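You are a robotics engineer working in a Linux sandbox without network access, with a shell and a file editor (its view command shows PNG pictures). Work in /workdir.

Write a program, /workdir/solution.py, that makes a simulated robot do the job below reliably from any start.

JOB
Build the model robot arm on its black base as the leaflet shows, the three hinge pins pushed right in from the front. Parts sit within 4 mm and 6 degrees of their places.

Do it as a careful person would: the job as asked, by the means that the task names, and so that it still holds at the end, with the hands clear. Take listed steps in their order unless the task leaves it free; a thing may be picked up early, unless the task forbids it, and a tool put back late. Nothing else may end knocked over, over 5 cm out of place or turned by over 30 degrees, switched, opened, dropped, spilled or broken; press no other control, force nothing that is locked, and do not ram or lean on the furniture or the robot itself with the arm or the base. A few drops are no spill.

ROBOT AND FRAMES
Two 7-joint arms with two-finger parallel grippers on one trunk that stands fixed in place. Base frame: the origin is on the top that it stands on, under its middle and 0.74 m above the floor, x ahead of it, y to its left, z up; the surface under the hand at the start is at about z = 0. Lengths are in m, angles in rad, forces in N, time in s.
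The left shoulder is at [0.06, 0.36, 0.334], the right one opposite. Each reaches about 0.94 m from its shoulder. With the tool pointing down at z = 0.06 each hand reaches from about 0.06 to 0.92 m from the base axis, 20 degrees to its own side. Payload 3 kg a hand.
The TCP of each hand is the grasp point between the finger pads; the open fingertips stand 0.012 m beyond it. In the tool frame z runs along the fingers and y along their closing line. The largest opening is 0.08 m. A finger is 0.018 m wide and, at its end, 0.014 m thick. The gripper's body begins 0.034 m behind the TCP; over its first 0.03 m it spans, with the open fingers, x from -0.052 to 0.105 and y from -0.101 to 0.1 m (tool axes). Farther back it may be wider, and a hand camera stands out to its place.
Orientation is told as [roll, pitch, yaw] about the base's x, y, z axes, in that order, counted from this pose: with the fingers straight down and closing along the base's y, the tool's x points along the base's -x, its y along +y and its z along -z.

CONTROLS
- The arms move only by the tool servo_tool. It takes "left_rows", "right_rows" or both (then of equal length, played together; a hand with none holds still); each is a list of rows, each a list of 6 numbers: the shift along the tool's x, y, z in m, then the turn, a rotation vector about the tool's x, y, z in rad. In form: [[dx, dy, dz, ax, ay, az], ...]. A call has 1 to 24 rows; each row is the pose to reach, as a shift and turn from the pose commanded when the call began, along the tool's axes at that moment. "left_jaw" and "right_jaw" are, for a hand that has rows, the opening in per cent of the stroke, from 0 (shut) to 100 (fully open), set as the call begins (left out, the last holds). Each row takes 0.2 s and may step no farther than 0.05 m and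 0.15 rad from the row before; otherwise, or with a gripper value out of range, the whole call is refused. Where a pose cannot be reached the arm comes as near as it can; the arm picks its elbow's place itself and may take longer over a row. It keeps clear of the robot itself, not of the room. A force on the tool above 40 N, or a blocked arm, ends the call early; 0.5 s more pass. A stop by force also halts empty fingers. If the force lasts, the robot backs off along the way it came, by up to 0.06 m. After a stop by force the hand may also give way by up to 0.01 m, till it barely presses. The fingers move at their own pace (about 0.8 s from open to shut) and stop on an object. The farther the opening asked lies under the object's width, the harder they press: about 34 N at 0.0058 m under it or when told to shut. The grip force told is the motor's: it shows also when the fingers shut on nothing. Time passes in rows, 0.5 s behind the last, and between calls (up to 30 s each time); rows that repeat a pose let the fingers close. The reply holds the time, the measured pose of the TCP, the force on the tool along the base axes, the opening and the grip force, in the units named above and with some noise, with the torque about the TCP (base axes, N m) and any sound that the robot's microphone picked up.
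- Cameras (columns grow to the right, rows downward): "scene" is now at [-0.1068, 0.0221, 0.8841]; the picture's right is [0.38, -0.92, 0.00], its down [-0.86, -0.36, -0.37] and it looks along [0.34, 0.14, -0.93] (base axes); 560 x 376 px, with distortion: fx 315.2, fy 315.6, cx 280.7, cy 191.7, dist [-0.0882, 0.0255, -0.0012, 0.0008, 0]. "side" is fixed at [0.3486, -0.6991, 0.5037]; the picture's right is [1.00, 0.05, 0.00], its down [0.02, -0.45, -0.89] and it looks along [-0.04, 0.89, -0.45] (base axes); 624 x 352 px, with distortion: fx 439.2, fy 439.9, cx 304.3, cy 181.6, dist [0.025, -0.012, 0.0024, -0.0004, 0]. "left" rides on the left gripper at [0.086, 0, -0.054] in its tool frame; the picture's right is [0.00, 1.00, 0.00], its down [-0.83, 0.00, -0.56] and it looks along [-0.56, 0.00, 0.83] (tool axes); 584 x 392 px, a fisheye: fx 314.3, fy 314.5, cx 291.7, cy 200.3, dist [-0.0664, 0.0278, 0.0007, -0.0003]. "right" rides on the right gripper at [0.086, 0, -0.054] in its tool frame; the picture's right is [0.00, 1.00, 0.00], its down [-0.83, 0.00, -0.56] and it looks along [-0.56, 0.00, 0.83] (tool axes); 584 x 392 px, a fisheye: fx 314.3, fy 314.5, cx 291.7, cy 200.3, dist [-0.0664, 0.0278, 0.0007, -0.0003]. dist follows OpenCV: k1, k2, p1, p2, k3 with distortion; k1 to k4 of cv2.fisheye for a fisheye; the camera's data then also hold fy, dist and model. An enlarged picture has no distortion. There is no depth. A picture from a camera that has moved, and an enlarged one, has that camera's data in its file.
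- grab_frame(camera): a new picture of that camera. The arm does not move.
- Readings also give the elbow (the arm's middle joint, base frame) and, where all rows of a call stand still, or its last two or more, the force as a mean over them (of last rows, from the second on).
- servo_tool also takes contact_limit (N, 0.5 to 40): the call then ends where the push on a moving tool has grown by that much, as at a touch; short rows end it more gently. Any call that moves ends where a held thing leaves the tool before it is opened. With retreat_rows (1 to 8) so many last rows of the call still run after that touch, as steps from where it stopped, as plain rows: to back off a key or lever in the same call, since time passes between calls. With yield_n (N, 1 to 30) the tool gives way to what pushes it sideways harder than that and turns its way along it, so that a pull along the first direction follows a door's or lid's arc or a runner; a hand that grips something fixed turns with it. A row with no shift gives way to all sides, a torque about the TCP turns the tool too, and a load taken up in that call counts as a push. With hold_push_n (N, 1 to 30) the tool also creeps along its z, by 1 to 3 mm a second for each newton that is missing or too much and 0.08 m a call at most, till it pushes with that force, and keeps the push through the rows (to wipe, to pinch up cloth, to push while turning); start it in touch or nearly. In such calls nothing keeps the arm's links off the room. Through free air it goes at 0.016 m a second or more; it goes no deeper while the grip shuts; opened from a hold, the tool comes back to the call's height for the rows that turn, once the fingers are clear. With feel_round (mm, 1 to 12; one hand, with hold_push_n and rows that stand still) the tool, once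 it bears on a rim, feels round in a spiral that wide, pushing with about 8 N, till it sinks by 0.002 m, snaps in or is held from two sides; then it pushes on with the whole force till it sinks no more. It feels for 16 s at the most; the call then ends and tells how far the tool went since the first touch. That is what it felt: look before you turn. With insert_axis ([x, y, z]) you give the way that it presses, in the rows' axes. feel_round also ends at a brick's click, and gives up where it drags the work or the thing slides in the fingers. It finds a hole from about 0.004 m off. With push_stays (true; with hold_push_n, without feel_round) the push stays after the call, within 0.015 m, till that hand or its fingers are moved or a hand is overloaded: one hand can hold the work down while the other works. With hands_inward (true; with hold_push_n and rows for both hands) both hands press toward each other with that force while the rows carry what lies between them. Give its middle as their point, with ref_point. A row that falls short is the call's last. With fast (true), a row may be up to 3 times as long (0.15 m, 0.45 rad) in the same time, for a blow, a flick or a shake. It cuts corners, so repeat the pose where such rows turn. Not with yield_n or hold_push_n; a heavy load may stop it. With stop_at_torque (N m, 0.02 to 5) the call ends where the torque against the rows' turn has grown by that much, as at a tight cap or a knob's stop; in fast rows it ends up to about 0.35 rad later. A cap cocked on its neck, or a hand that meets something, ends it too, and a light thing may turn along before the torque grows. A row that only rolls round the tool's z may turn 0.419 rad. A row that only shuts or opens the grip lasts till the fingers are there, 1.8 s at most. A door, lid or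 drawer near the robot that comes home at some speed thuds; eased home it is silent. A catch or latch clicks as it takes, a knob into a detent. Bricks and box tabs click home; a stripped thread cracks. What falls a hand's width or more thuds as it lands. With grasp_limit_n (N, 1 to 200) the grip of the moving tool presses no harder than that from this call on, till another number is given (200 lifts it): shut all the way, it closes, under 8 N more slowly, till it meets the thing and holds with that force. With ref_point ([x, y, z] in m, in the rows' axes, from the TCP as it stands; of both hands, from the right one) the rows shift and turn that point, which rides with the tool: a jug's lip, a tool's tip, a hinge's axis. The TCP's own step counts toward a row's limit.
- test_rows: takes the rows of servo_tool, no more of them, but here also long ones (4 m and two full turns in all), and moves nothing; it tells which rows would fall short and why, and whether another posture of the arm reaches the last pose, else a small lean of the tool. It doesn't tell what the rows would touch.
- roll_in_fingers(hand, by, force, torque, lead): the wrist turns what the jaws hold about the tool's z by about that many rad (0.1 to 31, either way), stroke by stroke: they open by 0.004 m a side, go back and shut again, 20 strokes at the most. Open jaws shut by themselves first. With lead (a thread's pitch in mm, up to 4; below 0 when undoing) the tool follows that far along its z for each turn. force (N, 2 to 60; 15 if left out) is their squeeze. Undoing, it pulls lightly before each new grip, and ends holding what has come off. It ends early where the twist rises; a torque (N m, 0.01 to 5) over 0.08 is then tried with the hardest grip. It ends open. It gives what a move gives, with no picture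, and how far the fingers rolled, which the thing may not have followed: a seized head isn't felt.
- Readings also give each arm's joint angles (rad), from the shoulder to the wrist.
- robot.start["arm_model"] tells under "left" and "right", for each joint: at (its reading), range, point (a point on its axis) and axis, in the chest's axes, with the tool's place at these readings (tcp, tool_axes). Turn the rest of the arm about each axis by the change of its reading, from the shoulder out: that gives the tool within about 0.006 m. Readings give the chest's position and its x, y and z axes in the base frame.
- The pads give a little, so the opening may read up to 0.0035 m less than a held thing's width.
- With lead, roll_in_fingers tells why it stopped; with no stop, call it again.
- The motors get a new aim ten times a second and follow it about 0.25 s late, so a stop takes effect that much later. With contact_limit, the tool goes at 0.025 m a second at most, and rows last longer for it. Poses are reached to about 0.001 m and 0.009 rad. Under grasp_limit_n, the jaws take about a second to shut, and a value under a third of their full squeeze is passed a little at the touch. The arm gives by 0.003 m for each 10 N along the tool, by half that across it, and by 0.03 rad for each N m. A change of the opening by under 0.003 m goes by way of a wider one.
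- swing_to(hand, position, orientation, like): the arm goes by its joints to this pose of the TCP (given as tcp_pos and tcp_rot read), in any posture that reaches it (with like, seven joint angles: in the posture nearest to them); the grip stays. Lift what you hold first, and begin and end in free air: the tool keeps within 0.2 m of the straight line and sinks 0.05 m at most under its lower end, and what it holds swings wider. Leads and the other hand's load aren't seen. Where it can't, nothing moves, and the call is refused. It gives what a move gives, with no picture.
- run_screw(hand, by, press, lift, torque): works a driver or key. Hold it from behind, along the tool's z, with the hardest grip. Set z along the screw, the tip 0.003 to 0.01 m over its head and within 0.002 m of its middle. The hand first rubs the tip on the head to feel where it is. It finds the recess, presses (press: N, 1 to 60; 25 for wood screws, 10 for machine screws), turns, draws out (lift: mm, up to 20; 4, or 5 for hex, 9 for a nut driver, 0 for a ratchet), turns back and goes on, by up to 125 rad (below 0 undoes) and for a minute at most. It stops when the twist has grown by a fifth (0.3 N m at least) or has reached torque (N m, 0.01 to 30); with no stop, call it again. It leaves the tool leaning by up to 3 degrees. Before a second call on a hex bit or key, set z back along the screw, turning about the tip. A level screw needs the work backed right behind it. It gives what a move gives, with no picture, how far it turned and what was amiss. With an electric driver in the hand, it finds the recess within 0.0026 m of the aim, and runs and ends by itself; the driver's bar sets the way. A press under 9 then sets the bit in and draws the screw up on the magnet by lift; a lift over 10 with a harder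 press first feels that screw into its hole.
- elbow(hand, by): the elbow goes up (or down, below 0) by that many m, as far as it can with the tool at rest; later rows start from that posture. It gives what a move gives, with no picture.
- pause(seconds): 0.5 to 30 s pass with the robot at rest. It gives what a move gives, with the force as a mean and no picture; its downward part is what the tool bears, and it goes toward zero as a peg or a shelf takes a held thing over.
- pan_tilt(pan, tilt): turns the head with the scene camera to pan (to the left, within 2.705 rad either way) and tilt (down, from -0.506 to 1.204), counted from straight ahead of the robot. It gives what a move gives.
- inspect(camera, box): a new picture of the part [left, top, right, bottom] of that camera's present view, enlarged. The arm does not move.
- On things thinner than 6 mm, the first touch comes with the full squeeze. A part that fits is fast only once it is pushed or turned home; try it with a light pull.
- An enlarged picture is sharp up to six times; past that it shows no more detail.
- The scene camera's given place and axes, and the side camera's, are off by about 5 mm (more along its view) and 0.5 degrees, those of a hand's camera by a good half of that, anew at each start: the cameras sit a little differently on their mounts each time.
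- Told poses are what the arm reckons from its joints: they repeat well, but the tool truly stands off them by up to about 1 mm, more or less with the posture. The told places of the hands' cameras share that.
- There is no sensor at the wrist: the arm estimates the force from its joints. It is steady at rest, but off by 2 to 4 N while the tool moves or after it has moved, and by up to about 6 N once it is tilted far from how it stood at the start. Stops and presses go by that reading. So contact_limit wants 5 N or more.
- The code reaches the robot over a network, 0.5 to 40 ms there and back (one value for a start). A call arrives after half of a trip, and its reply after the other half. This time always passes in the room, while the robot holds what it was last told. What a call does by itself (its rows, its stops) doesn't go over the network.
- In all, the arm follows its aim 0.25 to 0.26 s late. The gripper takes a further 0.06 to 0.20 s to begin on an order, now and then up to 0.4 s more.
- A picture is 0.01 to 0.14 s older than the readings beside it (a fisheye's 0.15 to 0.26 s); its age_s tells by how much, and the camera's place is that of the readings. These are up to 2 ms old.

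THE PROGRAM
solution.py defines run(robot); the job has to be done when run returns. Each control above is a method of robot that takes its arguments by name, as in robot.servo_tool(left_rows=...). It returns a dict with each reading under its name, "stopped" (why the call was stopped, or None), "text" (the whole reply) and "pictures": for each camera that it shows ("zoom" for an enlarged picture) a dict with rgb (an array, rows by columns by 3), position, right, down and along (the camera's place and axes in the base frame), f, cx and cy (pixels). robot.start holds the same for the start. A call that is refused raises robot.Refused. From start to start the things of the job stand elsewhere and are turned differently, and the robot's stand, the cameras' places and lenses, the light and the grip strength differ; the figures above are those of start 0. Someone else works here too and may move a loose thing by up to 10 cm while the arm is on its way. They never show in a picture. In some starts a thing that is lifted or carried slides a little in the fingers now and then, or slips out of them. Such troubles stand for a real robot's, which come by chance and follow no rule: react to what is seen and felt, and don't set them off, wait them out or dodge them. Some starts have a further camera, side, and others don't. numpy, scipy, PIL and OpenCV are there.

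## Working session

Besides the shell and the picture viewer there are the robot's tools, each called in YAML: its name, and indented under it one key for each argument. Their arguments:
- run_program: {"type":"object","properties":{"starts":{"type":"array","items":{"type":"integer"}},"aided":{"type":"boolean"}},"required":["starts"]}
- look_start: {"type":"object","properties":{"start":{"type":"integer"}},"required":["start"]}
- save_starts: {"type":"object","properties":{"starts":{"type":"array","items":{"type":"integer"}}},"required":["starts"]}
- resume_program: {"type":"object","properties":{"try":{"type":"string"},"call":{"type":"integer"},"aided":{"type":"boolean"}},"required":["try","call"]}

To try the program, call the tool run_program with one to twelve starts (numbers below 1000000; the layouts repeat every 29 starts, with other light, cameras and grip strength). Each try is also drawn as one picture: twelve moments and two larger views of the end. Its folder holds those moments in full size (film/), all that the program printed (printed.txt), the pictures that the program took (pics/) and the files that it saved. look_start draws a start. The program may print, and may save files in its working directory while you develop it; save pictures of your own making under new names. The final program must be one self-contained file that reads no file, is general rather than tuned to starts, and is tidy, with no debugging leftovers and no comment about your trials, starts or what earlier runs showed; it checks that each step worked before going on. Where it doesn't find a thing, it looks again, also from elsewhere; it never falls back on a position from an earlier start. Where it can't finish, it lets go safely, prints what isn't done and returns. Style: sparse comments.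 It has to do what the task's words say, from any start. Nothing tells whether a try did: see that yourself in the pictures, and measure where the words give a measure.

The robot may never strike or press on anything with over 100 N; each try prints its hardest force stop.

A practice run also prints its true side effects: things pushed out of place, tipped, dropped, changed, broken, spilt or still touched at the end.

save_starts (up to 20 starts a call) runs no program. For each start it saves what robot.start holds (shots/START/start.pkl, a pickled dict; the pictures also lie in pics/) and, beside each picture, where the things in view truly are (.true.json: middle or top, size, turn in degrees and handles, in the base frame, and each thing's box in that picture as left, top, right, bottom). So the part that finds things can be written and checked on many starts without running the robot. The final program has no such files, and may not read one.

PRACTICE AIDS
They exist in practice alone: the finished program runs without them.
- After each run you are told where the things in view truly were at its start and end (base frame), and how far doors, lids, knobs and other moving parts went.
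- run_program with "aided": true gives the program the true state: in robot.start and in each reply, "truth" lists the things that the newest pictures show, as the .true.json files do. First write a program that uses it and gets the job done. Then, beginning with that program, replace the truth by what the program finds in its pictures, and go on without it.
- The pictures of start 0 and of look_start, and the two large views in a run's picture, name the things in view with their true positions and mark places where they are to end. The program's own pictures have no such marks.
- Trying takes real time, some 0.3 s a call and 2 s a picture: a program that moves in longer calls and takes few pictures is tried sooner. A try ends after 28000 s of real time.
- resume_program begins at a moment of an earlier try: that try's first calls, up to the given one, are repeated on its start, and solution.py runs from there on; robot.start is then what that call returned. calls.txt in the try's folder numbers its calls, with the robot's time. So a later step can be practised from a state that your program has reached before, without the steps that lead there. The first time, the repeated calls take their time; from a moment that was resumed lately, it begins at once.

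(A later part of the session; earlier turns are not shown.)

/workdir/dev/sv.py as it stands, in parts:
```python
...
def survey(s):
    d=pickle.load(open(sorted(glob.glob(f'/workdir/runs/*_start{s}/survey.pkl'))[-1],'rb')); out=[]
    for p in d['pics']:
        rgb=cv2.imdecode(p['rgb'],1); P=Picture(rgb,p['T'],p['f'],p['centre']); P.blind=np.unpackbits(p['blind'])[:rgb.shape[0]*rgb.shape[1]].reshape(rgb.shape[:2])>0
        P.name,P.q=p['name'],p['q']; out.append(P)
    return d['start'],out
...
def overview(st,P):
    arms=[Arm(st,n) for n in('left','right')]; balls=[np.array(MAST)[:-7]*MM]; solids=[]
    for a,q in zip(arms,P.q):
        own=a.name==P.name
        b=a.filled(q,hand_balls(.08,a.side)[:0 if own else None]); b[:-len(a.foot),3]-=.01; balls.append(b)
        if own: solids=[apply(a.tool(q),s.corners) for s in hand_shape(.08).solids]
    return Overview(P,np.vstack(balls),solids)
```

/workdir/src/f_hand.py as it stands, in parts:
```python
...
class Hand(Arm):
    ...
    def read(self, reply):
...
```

```bash
cd /workdir && cat src/h_bench.py src/j_job.py dev/hooks.py dev/base.py dev/sv.py dev/t_scan.py dev/x_survey.py dev/feas.py dev/log.sh dev/look.py
```

```text
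# ---------------------------------------------------------------- moving about the bench

PARKED = np.array([0, -0.3, 0, 1.8, 0, 1.64, 0])
HAND_CAMERA, OTHER_CAMERA = spread(0.4, 0.08), spread(0.8, 0.12)


class Bench:
    """The robot, what is known of the things round it, and safe ways to move and to look."""

    def __init__(self, robot):
        self.robot = robot
        self.hands = [Hand(robot, name) for name in ("left", "right")]
        self.scene = Camera(robot, "scene")
        self.parts, self.fixtures, self.table = [], [], None

    def other(self, hand):
        return self.hands[hand is self.hands[0]]

    def obstacles(self, *without):
        held = [hand.held for hand in self.hands]
        return Obstacles(self.table, placed([p for p in self.parts if p not in without and p not in held]) + self.fixtures)

    def space(self, hand, *reserved):
        other = self.other(hand)
        return Space(hand, self.obstacles(), np.vstack([other.filled(other.q, other.gear), *reserved]))

    def travel(self, hand, goal):
        if abs(goal - hand.q).max() < 0.02:
            return
        space = self.space(hand)
        for margin in (22 * MM, 14 * MM, 7 * MM):
            try:
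                for q in space.route(hand.q, goal, hand.gear, margin) or ():
                    hand.swing(q)
            except self.robot.Refused as refusal:
                note("refused", refusal, hand.name, hand.q.round(3).tolist(), q.round(3).tolist(), self.other(hand).q.round(3).tolist(), hand.held and (hand.held.kind.name, hand.grip.T.round(4).tolist()))  # dev
                space.shy += 8 * MM
            if gap(hand.T, hand.tool(goal))[0] < 10 * MM and abs(goal - hand.q).max() < 0.5:
                return
        raise Mishap(f"no way for the {hand.name} arm")

    def make_way(self, hand, reserved):
        """Parks the hand unless it is clear of the reserved balls already."""
        space = Space(hand, self.obstacles(), reserved)
        if space.room(hand.q, hand.gear, True)[0, 10:].min() > 30 * MM:
            return
        q = np.array([PARKED + [turn, lean, 0, lean, 0, 0, 0]
                      for turn in np.arange(-1.8, 1.9, 0.2) for lean in (-0.3, 0, 0.3)])
        room = self.space(hand, reserved).room(q, hand.gear)
        costs = 5 * shortfall(room[:, 10:].min(1), AMPLE) + 5 * shortfall(room.min(1), 20 * MM) + 0.2 * abs(q - hand.q).sum(1)
        self.travel(hand, q[costs.argmin()])

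    def hiders(self, *without):
        return ([(p.kind.shape, p.T) for p in self.parts if p not in without]
                + [(hand_shape(h.grip.width if h.held else h.width), h.T) for h in self.hands])

    def view(self, camera, points, parts, prior=HAND_CAMERA):
        picture = camera.zoom(points)
        return View(picture, in_the_way(self.hiders(*parts), picture.eye, points), prior)

    def vantage(self, hand, points, dislike, reserved=(), distances=(0.2, 0.3), hiders=()):
        """A posture from which the hand's camera sees the points; dislike rates the directions towards the camera."""
        middle, space = points.mean(0), self.space(hand, *reserved)
        ways = np.array([rz(a) @ ry(-e) @ EX for e in np.arange(10, 90, 15) * DEG
                         for a in np.linspace(0, 2 * np.pi, int(24 * np.cos(e)) + 2)[1:]])
        blockers = np.vstack([space.others, hand.column])
        options = []
        for way, cost in zip(ways, dislike(ways)):
            for k, distance in enumerate(distances if cost < np.inf else ()):
                eye = middle + distance * way
                sight = np.linspace(eye, middle, 14)[:-2]
                if between_balls(sight, 0, blockers[:, :3], blockers[:, 3]).min() > 0 and self.table.room(*sight.T).min() > 5 * MM:
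                    hidden = np.any([shape.hides(apply(inv(T), points), apply(inv(T), eye))
                                     for shape, T in in_the_way(hiders, eye, points)] + [np.zeros(len(points))], axis=0)
                    options.append((cost + 0.15 * k + 3 * hidden.mean(), eye))
        best = (np.inf, None)
        for cost, eye in sorted(options, key=lambda option: option[0]):
            if cost + 0.4 > best[0]:
                break
            extra, q = aimed(space, eye, middle)
            best = min(best, (cost + extra, q), key=lambda b: b[0])
        return best

    def calibrate(self, base):
        """Finds how the hands' cameras sit on their mounts, from views of the base all round."""
        sightings = []
        for hand in self.hands:
            self.make_way(self.other(hand), hand.filled(hand.solve(pose(FINGERS_DOWN, base.middle + 0.2 * EZ))[0][::4], hand.gear))
            space, used = self.space(hand), []
            tools = [pose(rz(yaw) @ ry(-tilt) @ FINGERS_DOWN) for yaw in np.arange(24) * np.pi / 12 for tilt in (-0.5, -0.1, 0.4)]
            tools = np.array([shifted(T, base.middle - apply(T @ MOUNT, 0.2 * EZ)) for T in tools])
            q, index = hand.solve(tools, 16)
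            usable = space.room(q, hand.gear).min(1) > 20 * MM
            q, R = q[usable], tools[index[usable], :3, :3]
            for _ in range(4):
                novelty = np.min([np.linalg.norm(R - S, axis=(1, 2)) for S in used] + [np.full(len(q), 2.0)], axis=0)
                k = np.argmin(posture_cost(hand, q) + 0.04 * abs(q - hand.q).sum(1) - novelty)
                used.append(R[k])
                self.travel(hand, q[k])
                hand.rest()
                view = self.view(hand.camera, base.corners, [base], FIXED)
                guess = fit([Guess(BASE.shape, base.T, spread(15, 4), base.middle)], [view], 14 * MM)
                note("calib", hand.name, guess.score(), guess.seen, twist_to(base.T, guess.T, base.middle) * 1e3)  # dev
                keep("calib", [guess], [view], hand=hand.T)  # dev
                if guess.score() > 0.6:
                    sightings.append((hand.camera, view.start, guess))
        cameras = [hand.camera for hand in self.hands]
        info, pull = block_diag(spread([50, 50, 0.5], [0.05, 0.05, 20]), *[spread(4, 0.4)] * 2), np.zeros(18)
        for camera, T, guess in sightings:
            to_world = lever(base.middle - T[:3, 3]) @ np.kron(np.eye(2), T[:3, :3])
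            J = np.hstack([np.eye(6)] + [-to_world * (camera is c) for c in cameras])
            weight = np.linalg.inv(np.linalg.inv(guess.info + spread(50, 20)) + np.linalg.inv(spread(0.4, 0.08)))
            info += J.T @ weight @ J
            pull += J.T @ weight @ twist_to(base.T, guess.T, base.middle)
        move, *fixes = np.linalg.solve(info, pull).reshape(3, 6)
        note("calibrated", move * 1e3, np.array(fixes) * 1e3, "sd", np.sqrt(np.diag(np.linalg.inv(info))) * 1e3)  # dev
        base.T = twisted(base.T, move, base.middle)
        for camera, fix in zip(cameras, fixes):
            camera.fix = camera.fix @ pose(turn(fix[3:]), fix[:3])


def aimed(space, eye, target):
    """The cost of the best posture that points the hand's camera from eye at target, and that posture."""
    hand, R = space.arm, swing_between(EZ, unit(target - eye))
    q = hand.solve([pose(R @ rz(roll), eye) @ inv(MOUNT) for roll in np.arange(12) * np.pi / 6], 12)[0]
    if not len(q):
        return np.inf, None
    room = space.room(q, hand.gear)
    outer = room[:, 10:].min(1)
    costs = posture_cost(hand, q) + 0.05 * abs(q - hand.q).sum(1) + 2 * shortfall(outer, AMPLE)
    costs[(outer < 15 * MM) | (room.min(1) < 0)] = np.inf
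    return (costs.min(), q[costs.argmin()]) if costs.min() < np.inf else (np.inf, None)


def in_the_way(hiders, eye, points):
    """Those of the hiders that come near the sight lines from eye to the points."""
    middle = points.mean(0)
    ray, size, near = middle - eye, np.linalg.norm(points - middle, axis=1).max(), []
    for shape, T in hiders:
        centre = apply(T, shape.middle) - eye
        if np.linalg.norm(centre - np.clip(centre @ ray / (ray @ ray), 0, 1) * ray) < shape.radius + size + 10 * MM:
            near.append((shape, T))
    return near


# ---------------------------------------------------------------- the job

class Job(Bench):
    def __init__(self, robot):
        super().__init__(robot)
        self.mounted = {}

    def host(self, step):
        return self.mounted[step.host]

    def goal(self, step):
        return self.host(step).T @ step.place

    def way(self, step):
        return self.host(step).T[:3, :3] @ step.way

    def taking(self, hand, part):
        space = Space(hand, self.obstacles(part), self.other(hand).column)
        return Visit(space, part.kind, part.T, 40 * MM * EZ, True)

    def putting(self, hand, step, without):
        space = Space(hand, self.obstacles(*without), self.other(hand).column)
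        return Visit(space, step.kind, self.goal(step), -self.way(step) * (step.depth + 6 * MM), False)

    def plan(self, step):
        loose = [p for p in self.parts if p.kind is step.kind and not p.step]
        pairs = []
        for hand in self.hands:
            put = self.putting(hand, step, loose)
            pairs += [(self.taking(hand, part), put) for part in loose]
        transfer, n = plan_transfer(pairs)
        return transfer, transfer and loose[n % len(loose)]

    def pick(self, part, transfer):
        hand, reach, grip = transfer.arm, transfer.take, transfer.grip
        hand.jaws(reach.opening)
        self.travel(hand, reach.trail[0])
        hand.rest()
        view = self.view(hand.camera, part.corners, [part], FIXED)
        guess = fit([Guess(part.kind.shape, part.T, ON_TABLE)], [view], 8 * MM)
        note("pick look", guess.score(), guess.seen, twist_to(part.T, guess.T, part.middle) * 1e3)  # dev
        keep("pick", [guess], [view], hand=hand.T)  # dev
        change, part.T = guess.T @ inv(part.T), guess.T
        T = change @ reach.T
        hand.move(change @ reach.before[-1])
        hand.settle(blend(change @ reach.before[-1], T, 0.4), -T[:3, 2])
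        hand.move(T, step=4 * MM, contact_limit=12)
        hand.jaws(0)
        if abs(hand.width + 1.5 * MM - grip.width) > 4 * MM:
            raise Mishap(f"the {part.kind.name} is not in the grip")
        hand.held, hand.grip = part, grip
        hand.move(*[change @ A for A in reach.after], step=12 * MM)

    def align(self, hand, step, observer, reach):
        """Measures the held part against its host."""
        part, host = hand.held, self.host(step)
        points = np.vstack([part.corners, host.corners])
        views = [self.view(hand.camera, points, [part, host])]
        if observer:
            views.append(self.view(observer.camera, points, [part, host], OTHER_CAMERA))
        held = Guess(part.kind.shape, part.T, spread([2, 0.5, 2], [0.7, 3, 0.7], hand.T[:3, :3]))
        target = Guess(host.kind.shape, host.T, spread([1.5, 1.5, 1], 1))
        fit([held, target], views, reach)
        note("  align", held.score(), held.seen, target.score(), target.seen, "rel", twist_to(step.place, part.kind.nearest(inv(target.T) @ held.T, step.place), apply(step.place, part.kind.shape.middle)) * 1e3, "held", twist_to(part.T, held.T, part.middle) * 1e3, "host", twist_to(host.T, target.T, host.middle) * 1e3)  # dev
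        keep("align " + step.title, [held, target], views, hand=hand.T)  # dev
        part.T, host.T = held.T, target.T
        hand.grip = Grip(inv(held.T) @ hand.T, hand.grip.width)

    def seat_pose(self, hand, step, short=0.0):
        """The tool's pose that has the held part in its place, or that far short of it."""
        return shifted(step.kind.nearest(self.goal(step), hand.held.T) @ hand.grip.T, -short * self.way(step))

    def short(self, hand, step):
        return (self.goal(step)[:3, 3] - hand.held.T[:3, 3]) @ self.way(step)

    def push_home(self, hand, step, offset):
        """Slides the held part in; tells whether it got to its seat."""
        shorts = [np.inf]
        hand.settle(shifted(self.seat_pose(hand, step, step.depth + 2 * MM), offset), -self.way(step))
        while True:
            end = shifted(self.seat_pose(hand, step, -1.5 * MM), offset)
            stopped = hand.play(straight(hand.aim, end, 2.5 * MM), contact_limit=5 if len(shorts) < 2 else 7)
            shorts.append(self.short(hand, step))
            note("  short", shorts[-1] * 1e3, "push", hand.force @ self.way(step))  # dev
            if not stopped or shorts[-1] < 1.5 * MM or shorts[-1] > shorts[-2] - 1.5 * MM:
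                return shorts[-1] < 2.5 * MM

    def insert(self, step, transfer, observer):
        hand, reach = transfer.arm, transfer.put
        self.travel(hand, reach.trail[0])
        hand.rest()
        self.align(hand, step, observer, 6 * MM)
        across = self.host(step).T[:3, :3] @ np.eye(3)[abs(step.way) < 0.5].T
        for offset in ((0, 0), (0, 0), (1, 0), (-1, 0), (0, 1), (0, -1)):
            for _ in range(3):
                hand.settle(self.seat_pose(hand, step, step.depth + 5 * MM), -self.way(step))
                self.align(hand, step, observer, 3 * MM)
                shift, angle = gap(hand.aim, self.seat_pose(hand, step, step.depth + 5 * MM))
                if shift < 1.0 * MM and angle < 0.8 * DEG:
                    break
            if self.push_home(hand, step, across @ offset * 1.2 * MM):
                break
            hand.move(shifted(hand.aim, -self.way(step) * (step.depth + 5 * MM - self.short(hand, step))), step=4 * MM)
        else:
            raise Mishap(f"the {step.title} does not go in")
        hand.rest()
        self.align(hand, step, observer, 3 * MM)
        part, hand.held = hand.held, None
        part.T, part.step = step.kind.nearest(part.T, self.goal(step)), step
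        self.mounted[step.kind] = part
        hand.jaws(reach.opening)
        hand.move(hand.aim @ inv(reach.T) @ reach.after[0], step=10 * MM)
        host = self.host(step)
        views = [self.view(h.camera, np.vstack([part.corners, host.corners]), [part, host], OTHER_CAMERA) for h in (hand, observer) if h]
        a, b = Guess(part.kind.shape, self.goal(step), spread(1.5, 1.5)), Guess(host.kind.shape, host.T, spread(1, 1))
        fit([a, b], views, 4 * MM)
        note("  after ", a.score(), a.seen, b.score(), b.seen, "rel", twist_to(step.place, step.kind.nearest(inv(b.T) @ a.T, step.place), apply(inv(b.T), part.middle)) * 1e3)  # dev
        keep("after " + step.title, [a, b], views, hand=hand.T)  # dev
        part.T, host.T = a.T, b.T

    def mount(self, step):
        transfer, part = self.plan(step)
        if not transfer:
            raise Mishap("no plan")
        hand, other = transfer.arm, self.other(transfer.arm)
        note("STEP", step.title, hand.name, transfer.cost, transfer.take.T[:3, 2], transfer.put.T[:3, 2])  # dev
        gear = hand_balls(transfer.take.opening, hand.side)
        reserved = hand.filled(np.vstack([transfer.take.trail[::3], transfer.put.trail[::3]]), gear)
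        way, goal = self.way(step), shifted(self.goal(step), -self.way(step) * (step.depth + 5 * MM))
        tool = shifted(transfer.put.T, -way * (step.depth + 5 * MM))
        first = unit((tool @ MOUNT)[:3, 3] - apply(goal, step.kind.shape.middle))
        points = np.vstack([apply(T, s.points[s.luck < 0.02]) for s, T in ((step.kind.shape, goal), (step.host.shape, self.host(step).T))])
        hiders = [(p.kind.shape, p.T) for p in self.parts if p not in (part, self.host(step))] + [(hand_shape(transfer.grip.width), tool)]
        cost, q = self.vantage(other, points, lambda ways: 2 * (ways @ first) ** 2 + 2 * (ways @ way + 0.35) ** 2, [reserved], (0.22, 0.32), hiders)
        note("vantage", cost)  # dev
        if q is None:
            self.make_way(other, reserved)
        else:
            self.travel(other, q)
        self.pick(part, transfer)
        self.insert(step, transfer, None if q is None else other)


def run(robot):
    job = Job(robot)
    dev_start(job)  # dev
    job.calibrate(job.mounted[BASE])
    for step in LEAFLET:
        job.mount(step)
import pickle, time
np.set_printoptions(precision=2, suppress=True, linewidth=250)
_T0 = time.process_time(); _N = [0]
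def note(*a):
    with open("log.txt", "a") as f: print(f"{time.process_time()-_T0:5.0f}", *[f"{x:.3f}" if isinstance(x, float) else str(x).replace("\n", "") for x in a], file=f)
def keep(tag, guesses, views, **more):
    _N[0] += 1
    names = {id(k.shape): k.name for k in KIT}
    rec = dict(tag=tag, guesses=[(names.get(id(g.shape)), g.start, g.T, g.prior, g.about) for g in guesses], more=more,
               views=[dict(rgb=cv2.imencode(".jpg", v.picture.rgb, [1, 97])[1], start=v.start, T=v.picture.T, f=v.picture.f, centre=v.picture.centre, prior=v.prior,
                           hiders=[(names.get(id(s), getattr(s, "width", None)), T) for s, T in v.hiders]) for v in views])
    with open("looks.pkl", "ab") as f: pickle.dump(rec, f)
    note("  kept", _N[0] - 1, tag)
def dev_start(job):
    N = {k.name: k for k in KIT}; N["model base"] = BASE
    ts = job.robot.start["truth"]; ts = ts["things"] if isinstance(ts, dict) else ts
    h = np.zeros(Table.CELLS.shape[:2])
    def paint(T, x, y, z):
        p = apply(inv(T), Table.CELLS); m = (p[..., 0] > x[0]) & (p[..., 0] < x[1]) & (p[..., 1] > y[0]) & (p[..., 1] < y[1]); h[m] = np.maximum(h, z(p) if callable(z) else z)[m]
    for t in ts:
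        if t["name"] in N:
            k = N[t["name"]]; job.parts.append(Part(k, pose(rz(t["yaw"] * DEG) @ rx(t["tilt"] * DEG), t["centre"]) @ pose(None, -k.shape.middle)))
            if k is PIN: job.fixtures.append((PIN_REST, job.parts[-1].T))
            if k is BASE: job.mounted[BASE] = job.parts[-1]; job.parts[-1].step = True
        T = pose(rz(t["yaw"] * DEG), list(t["centre"][:2]) + [0])
        if t["name"] == "leaflet": paint(T, (-.21, .21), (-.1, .1), lambda p: np.minimum((p[..., 1] + .1) * 1.7 + .01, .27)); paint(T, (-2, 2), (.1, 2), 1)
        if t["name"] == "stylus": paint(T, (-.255, .015), (-.02, .02), .016); paint(T, (.2, .7), (.05, .3), .27); paint(T, (.11, .7), (-.25, .05), .03)
    job.table = Table(h)
def odd(reply):
    usual = ("time", "left_", "right_", "chest", "head", "left joints", "right joints", "stopped")
    return [l for l in reply["text"].splitlines() if not l.startswith(usual)] or ""
def dev_resume(robot):
    if "left" not in robot.start.get("pictures", {}):
        robot.start["pictures"] = {n: robot.grab_frame(camera=n)["pictures"][n] for n in ("left", "right", "scene")}
import sys,glob,pickle,json,time; sys.path.insert(0,'/workdir')
for _f in sorted(glob.glob('/workdir/src/*.py')): exec(compile(open(_f).read(),_f,'exec'))
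from truth import things
from mont import mont
np.set_printoptions(precision=3,suppress=True,linewidth=200)
NAMES={k.name:k for k in KIT}; NAMES['model base']=BASE
def from_truth(t):
    k=NAMES[t['name']]; R=rz(t['yaw']*DEG)@rx(t['tilt']*DEG)
    return Part(k,pose(R,t['centre'])@pose(None,-k.shape.middle))
def true_parts(ts): return [from_truth(t) for t in ts if t['name'] in NAMES]
def paint(h,T,x,y,z):
    p=apply(inv(T),Table.CELLS); m=(p[...,0]>x[0])&(p[...,0]<x[1])&(p[...,1]>y[0])&(p[...,1]<y[1]); h[m]=np.maximum(h,z(p) if callable(z) else z)[m]
def true_table(ts):
    h=np.zeros(Table.CELLS.shape[:2])
    for t in ts:
        T=pose(rz(t['yaw']*DEG),t['centre'][:2]+[0])
        if t['name']=='leaflet': paint(h,T,(-.21,.21),(-.1,.1),lambda p:np.minimum((p[...,1]+.1)*1.7+.01,.27))
        if t['name']=='stylus': paint(h,T,(-.255,.015),(-.02,.02),.02)
    h[Table.CELLS[...,0]>0.82]=1
    return Table(h)
exec(open('/workdir/dev/base.py').read())
def survey(s):
    d=pickle.load(open(sorted(glob.glob(f'/workdir/runs/*_start{s}/survey.pkl'))[-1],'rb')); out=[]
    for p in d['pics']:
        rgb=cv2.imdecode(p['rgb'],1); P=Picture(rgb,p['T'],p['f'],p['centre']); P.blind=np.unpackbits(p['blind'])[:rgb.shape[0]*rgb.shape[1]].reshape(rgb.shape[:2])>0
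        P.name,P.q=p['name'],p['q']; out.append(P)
    return d['start'],out
def note(*a):
    if VERB: print(*[f"{x:.2f}" if isinstance(x,(float,np.floating)) else x for x in a])
VERB=0
def overview(st,P):
    arms=[Arm(st,n) for n in('left','right')]; balls=[np.array(MAST)[:-7]*MM]; solids=[]
    for a,q in zip(arms,P.q):
        own=a.name==P.name
        b=a.filled(q,hand_balls(.08,a.side)[:0 if own else None]); b[:-len(a.foot),3]-=.01; balls.append(b)
        if own: solids=[apply(a.tool(q),s.corners) for s in hand_shape(.08).solids]
    return Overview(P,np.vstack(balls),solids)
exec(open('/workdir/dev/sv.py').read())
def err(part,truth):
    c=[t for t in truth if t.kind is part.kind]
    if not c: return ''
    t=min(c,key=lambda t:np.linalg.norm(t.middle-part.middle)); d=np.linalg.norm(t.middle-part.middle)*1e3; a=gap(part.kind.nearest(part.T,t.T),t.T)[1]/DEG
    return f'!!{d:.0f}mm,{a:.0f}d' if d>20 or a>6 else ''
for s in map(int,sys.argv[1:]):
    st,ps=survey(s); truth=true_parts(things(s%29))
    for P in ps:
        t0=time.time(); o=overview(st,P); parts=[]; line=f'{s} {P.name[0]} '; rej=[]
        for fallen in (False,True):
            for kind in KIT:
                while sum(p.kind is kind for p in parts)<kind.count:
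                    sc,T=o.find(kind,parts,fallen)
                    if T is None: break
                    e=err(Part(kind,T),truth)
                    if sc<.78:
                        if sc>.55: rej.append(f'{kind.name.split()[-1][:4]}{"F"*fallen}{sc:.2f}{"" if e else "(true)"}')
                        break
                    parts.append(Part(kind,T))
                    if e or sc<.88: line+=f'{kind.name[:7]}{"F"*fallen} {sc:.2f}{e}, '
        print(line,'n',len(parts),'rej',*rej,f'{time.time()-t0:.0f}s',flush=True)
def run(robot):
    job = Job(robot); job.parts=[Part(RING,pose(None,(2,2,0)))]
    x, y = Table.CELLS[..., 0], Table.CELLS[..., 1]
    job.table = Table(np.where(x > 0.4, 0.27, 0.1))
    for hand in job.hands:
        hand.move(shifted(hand.aim, 0.15 * EZ), step=40 * MM)
    for hand in job.hands:
        job.travel(hand, PARKED)
    robot.pan_tilt(pan=0.2, tilt=1.17)
    out = []
    def save(name, pic):
        out.append(dict(name=name, rgb=cv2.imencode(".png", pic.rgb.clip(0,255).round().astype(np.uint8))[1], blind=np.packbits(pic.blind), T=pic.T, f=pic.f, centre=pic.centre, q=[h.q for h in job.hands]))
        note(name, pic.eye)
    job.hands[0].rest()
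    save("scene", job.scene.overview((-0.08, -0.7), (0.8, 0.92)))
    job.table = Table(np.where(x > 0.64, 1, np.where((y > 0.5) & (x > 0.2), 0.45, np.where(x > 0.4, 0.27, 0.1))))
    for hand, (px, py) in zip(job.hands, ((0.24, 0.6), (0.2, -0.15))):
        cost, q = aimed(job.space(hand), np.array([px + 0.04, py, 0.62 if py > 0.4 else 0.5]), np.array([px, py, 0]))
        note(cost)
        if q is not None:
            job.travel(hand, q); hand.rest()
            save(hand.name, hand.camera.overview((max(px - 0.4, -0.08), py - 0.4), (px + 0.4, py + 0.4)))
    pickle.dump(dict(start={k: v for k, v in robot.start.items() if k != "pictures"}, pics=out), open("survey.pkl", "wb"))
exec(open('/workdir/dev/base.py').read())
REST=box((-25,25),(-14,2),(9,41))
def setup(s):
    d=pickle.load(open(f'/workdir/shots/{s}/start.pkl','rb')); ts=things(s)
    parts=true_parts(ts); table=true_table(ts); arms=[Arm(d,n) for n in('left','right')]
    fixed=[(REST,p.T) for p in parts if p.kind is PIN]
    done={BASE:[p for p in parts if p.kind is BASE][0]}; done[BASE].step=True
    return parts,table,arms,fixed,done
def visits(st,parts,table,arms,fixed,done):
    goal=done[st.host].T@st.place; pairs=[]; who=[]
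    for a,o in (arms,arms[::-1]):
        put=Visit(Space(a,Obstacles(table,placed([p for p in parts if p.step or p.kind is not st.kind])+fixed),o.column),st.kind,goal,-done[st.host].T[:3,:3]@st.way*(st.depth+6*MM),False)
        for part in [p for p in parts if p.kind is st.kind and not p.step]:
            sp=Space(a,Obstacles(table,placed([p for p in parts if p is not part])+fixed),o.column)
            pairs.append((Visit(sp,st.kind,part.T,EZ*.04,True),put)); who.append(part)
    return goal,pairs,who
def run(s,yaw=None):
    W=parts,table,arms,fixed,done=setup(s)
    line=f'{s:2d} y={done[BASE].T[1,3]:.2f} yaw={heading(done[BASE].T)/DEG:5.0f} '; t0=time.time(); tr_t=0
    for st in LEAFLET:
        goal,pairs,who=visits(st,*W); tr,n=plan_transfer(pairs)
        if tr:
            part=who[n]; gear=np.vstack([hand_balls(tr.grip.width,tr.arm.side),load_balls(st.kind.shape,inv(tr.grip.T))]); t1=time.time()
            r=pairs[n][0].space.route(tr.take.trail[-1],tr.put.trail[0],gear); tr_t+=time.time()-t1
            ln=lambda T:np.arccos(np.clip(-T[2,2],-1,1))/DEG
            line+=f'|{tr.arm.name[0]}{tr.cost:.1f} {ln(tr.take.T):.0f}/{ln(tr.put.T):.0f} {len(r) if r else "X"}'
        else: line+='|NONE'+st.title[:7]; part=who[0]
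        part.T=goal; part.step=st; done[st.kind]=part
    print(line,f'{time.time()-t0:.0f}s {tr_t:.0f}s',flush=True)
if __name__=='__main__':
    for s in map(int,sys.argv[1:]): run(s)
#!/bin/bash
grep -v "kept\|swing.* $\|calib \|play.*{} err.*w [0-9.]*  $\|_jaw.*w [0-9.]*  $\|: 12} err.*w [0-9.]*  $" /workdir/runs/$1*/log.txt | sed 's/  */ /g; s/contact_limit/cl/; s/stopped in row \([0-9]*\) (.* hand): the force on the tool changed.*/TOUCH \1/' | cut -c1-${2:-200}
"""python dev/look.py RUN i j k ... -> /tmp/look.png with overlays"""
exec(open('/workdir/dev/base.py').read())
def looks(run):
    out=[]
    with open(glob.glob(f'/workdir/runs/{int(run):03d}_*')[0]+'/looks.pkl' if str(run).isdigit() else f'/workdir/runs/{run}/looks.pkl','rb') as f:
        while True:
            try: out.append(pickle.load(f))
            except EOFError: return out
def views_of(rec,fitted=True):
    vs=[]
    for v in rec['views']:
        hs=[(NAMES[n].shape if isinstance(n,str) else hand_shape(n),T) for n,T in v['hiders'] if n is not None]
        w=View(Picture(cv2.imdecode(v['rgb'],1),v['start'],v['f'],v['centre']),hs,v['prior'])
        if fitted: w.picture.T=v['T']
        vs.append(w)
    return vs
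def draw(view,gs,scale=1):
    im=np.clip((view.picture.rgb/255.)**0.7*255,0,255).astype(np.uint8)
    im=cv2.resize(im,None,fx=scale,fy=scale,interpolation=cv2.INTER_CUBIC)
    for k,(s,T) in enumerate(gs):
        e=Edges(view.picture,s,T,MM,view.hiders+[g for j,g in enumerate(gs) if j!=k],700)
        for u in e.uv: 
            x,y=((u+.5)*scale-.5).round().astype(int); im[y:y+1+(scale>1),x:x+1+(scale>1)]=[(255,0,0),(0,255,0),(255,0,255),(0,255,255)][k%4]
    return im
if __name__=='__main__' and len(sys.argv)>2 and 'look.py' in sys.argv[0]:
    L=looks(sys.argv[1]); ims=[]
    for i in map(int,sys.argv[2:]):
        for v in views_of(L[i]):
            im=draw(v,[(NAMES[g[0]].shape,g[2]) for g in L[i]['guesses'] if g[0]]); cv2.putText(im,f"{i} {L[i]['tag']}",(5,15),0,.5,(255,255,0)); ims.append(im)
    H=max(i.shape[0] for i in ims);W=max(i.shape[1] for i in ims); n=3 if len(ims)!=4 else 2
    ims=[np.pad(i,((0,H-i.shape[0]),(0,W-i.shape[1]),(0,0))) for i in ims]; ims+=[ims[0]*0]*(-len(ims)%n)
    cv2.imwrite('/tmp/look.png',np.vstack([np.hstack(ims[k:k+n]) for k in range(0,len(ims),n)])[...,::-1])
```

```bash
cd /workdir && export OMP_NUM_THREADS=1 OPENBLAS_NUM_THREADS=1 && cat > /tmp/v0.py <<'E'
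exec(open('/workdir/dev/sv.py').read())
st,ps=survey(3)
P=ps[0]; o=overview(st,P)
im=np.clip(P.rgb,0,255).astype(np.uint8)
print(im.shape)
im=cv2.resize(np.rot90(im).copy(),None,fx=.7,fy=.7,interpolation=cv2.INTER_AREA)
cv2.imwrite('/tmp/a.png',im[...,::-1])
E
python /tmp/v0.py
```

```text
(2025, 1100, 3)
```

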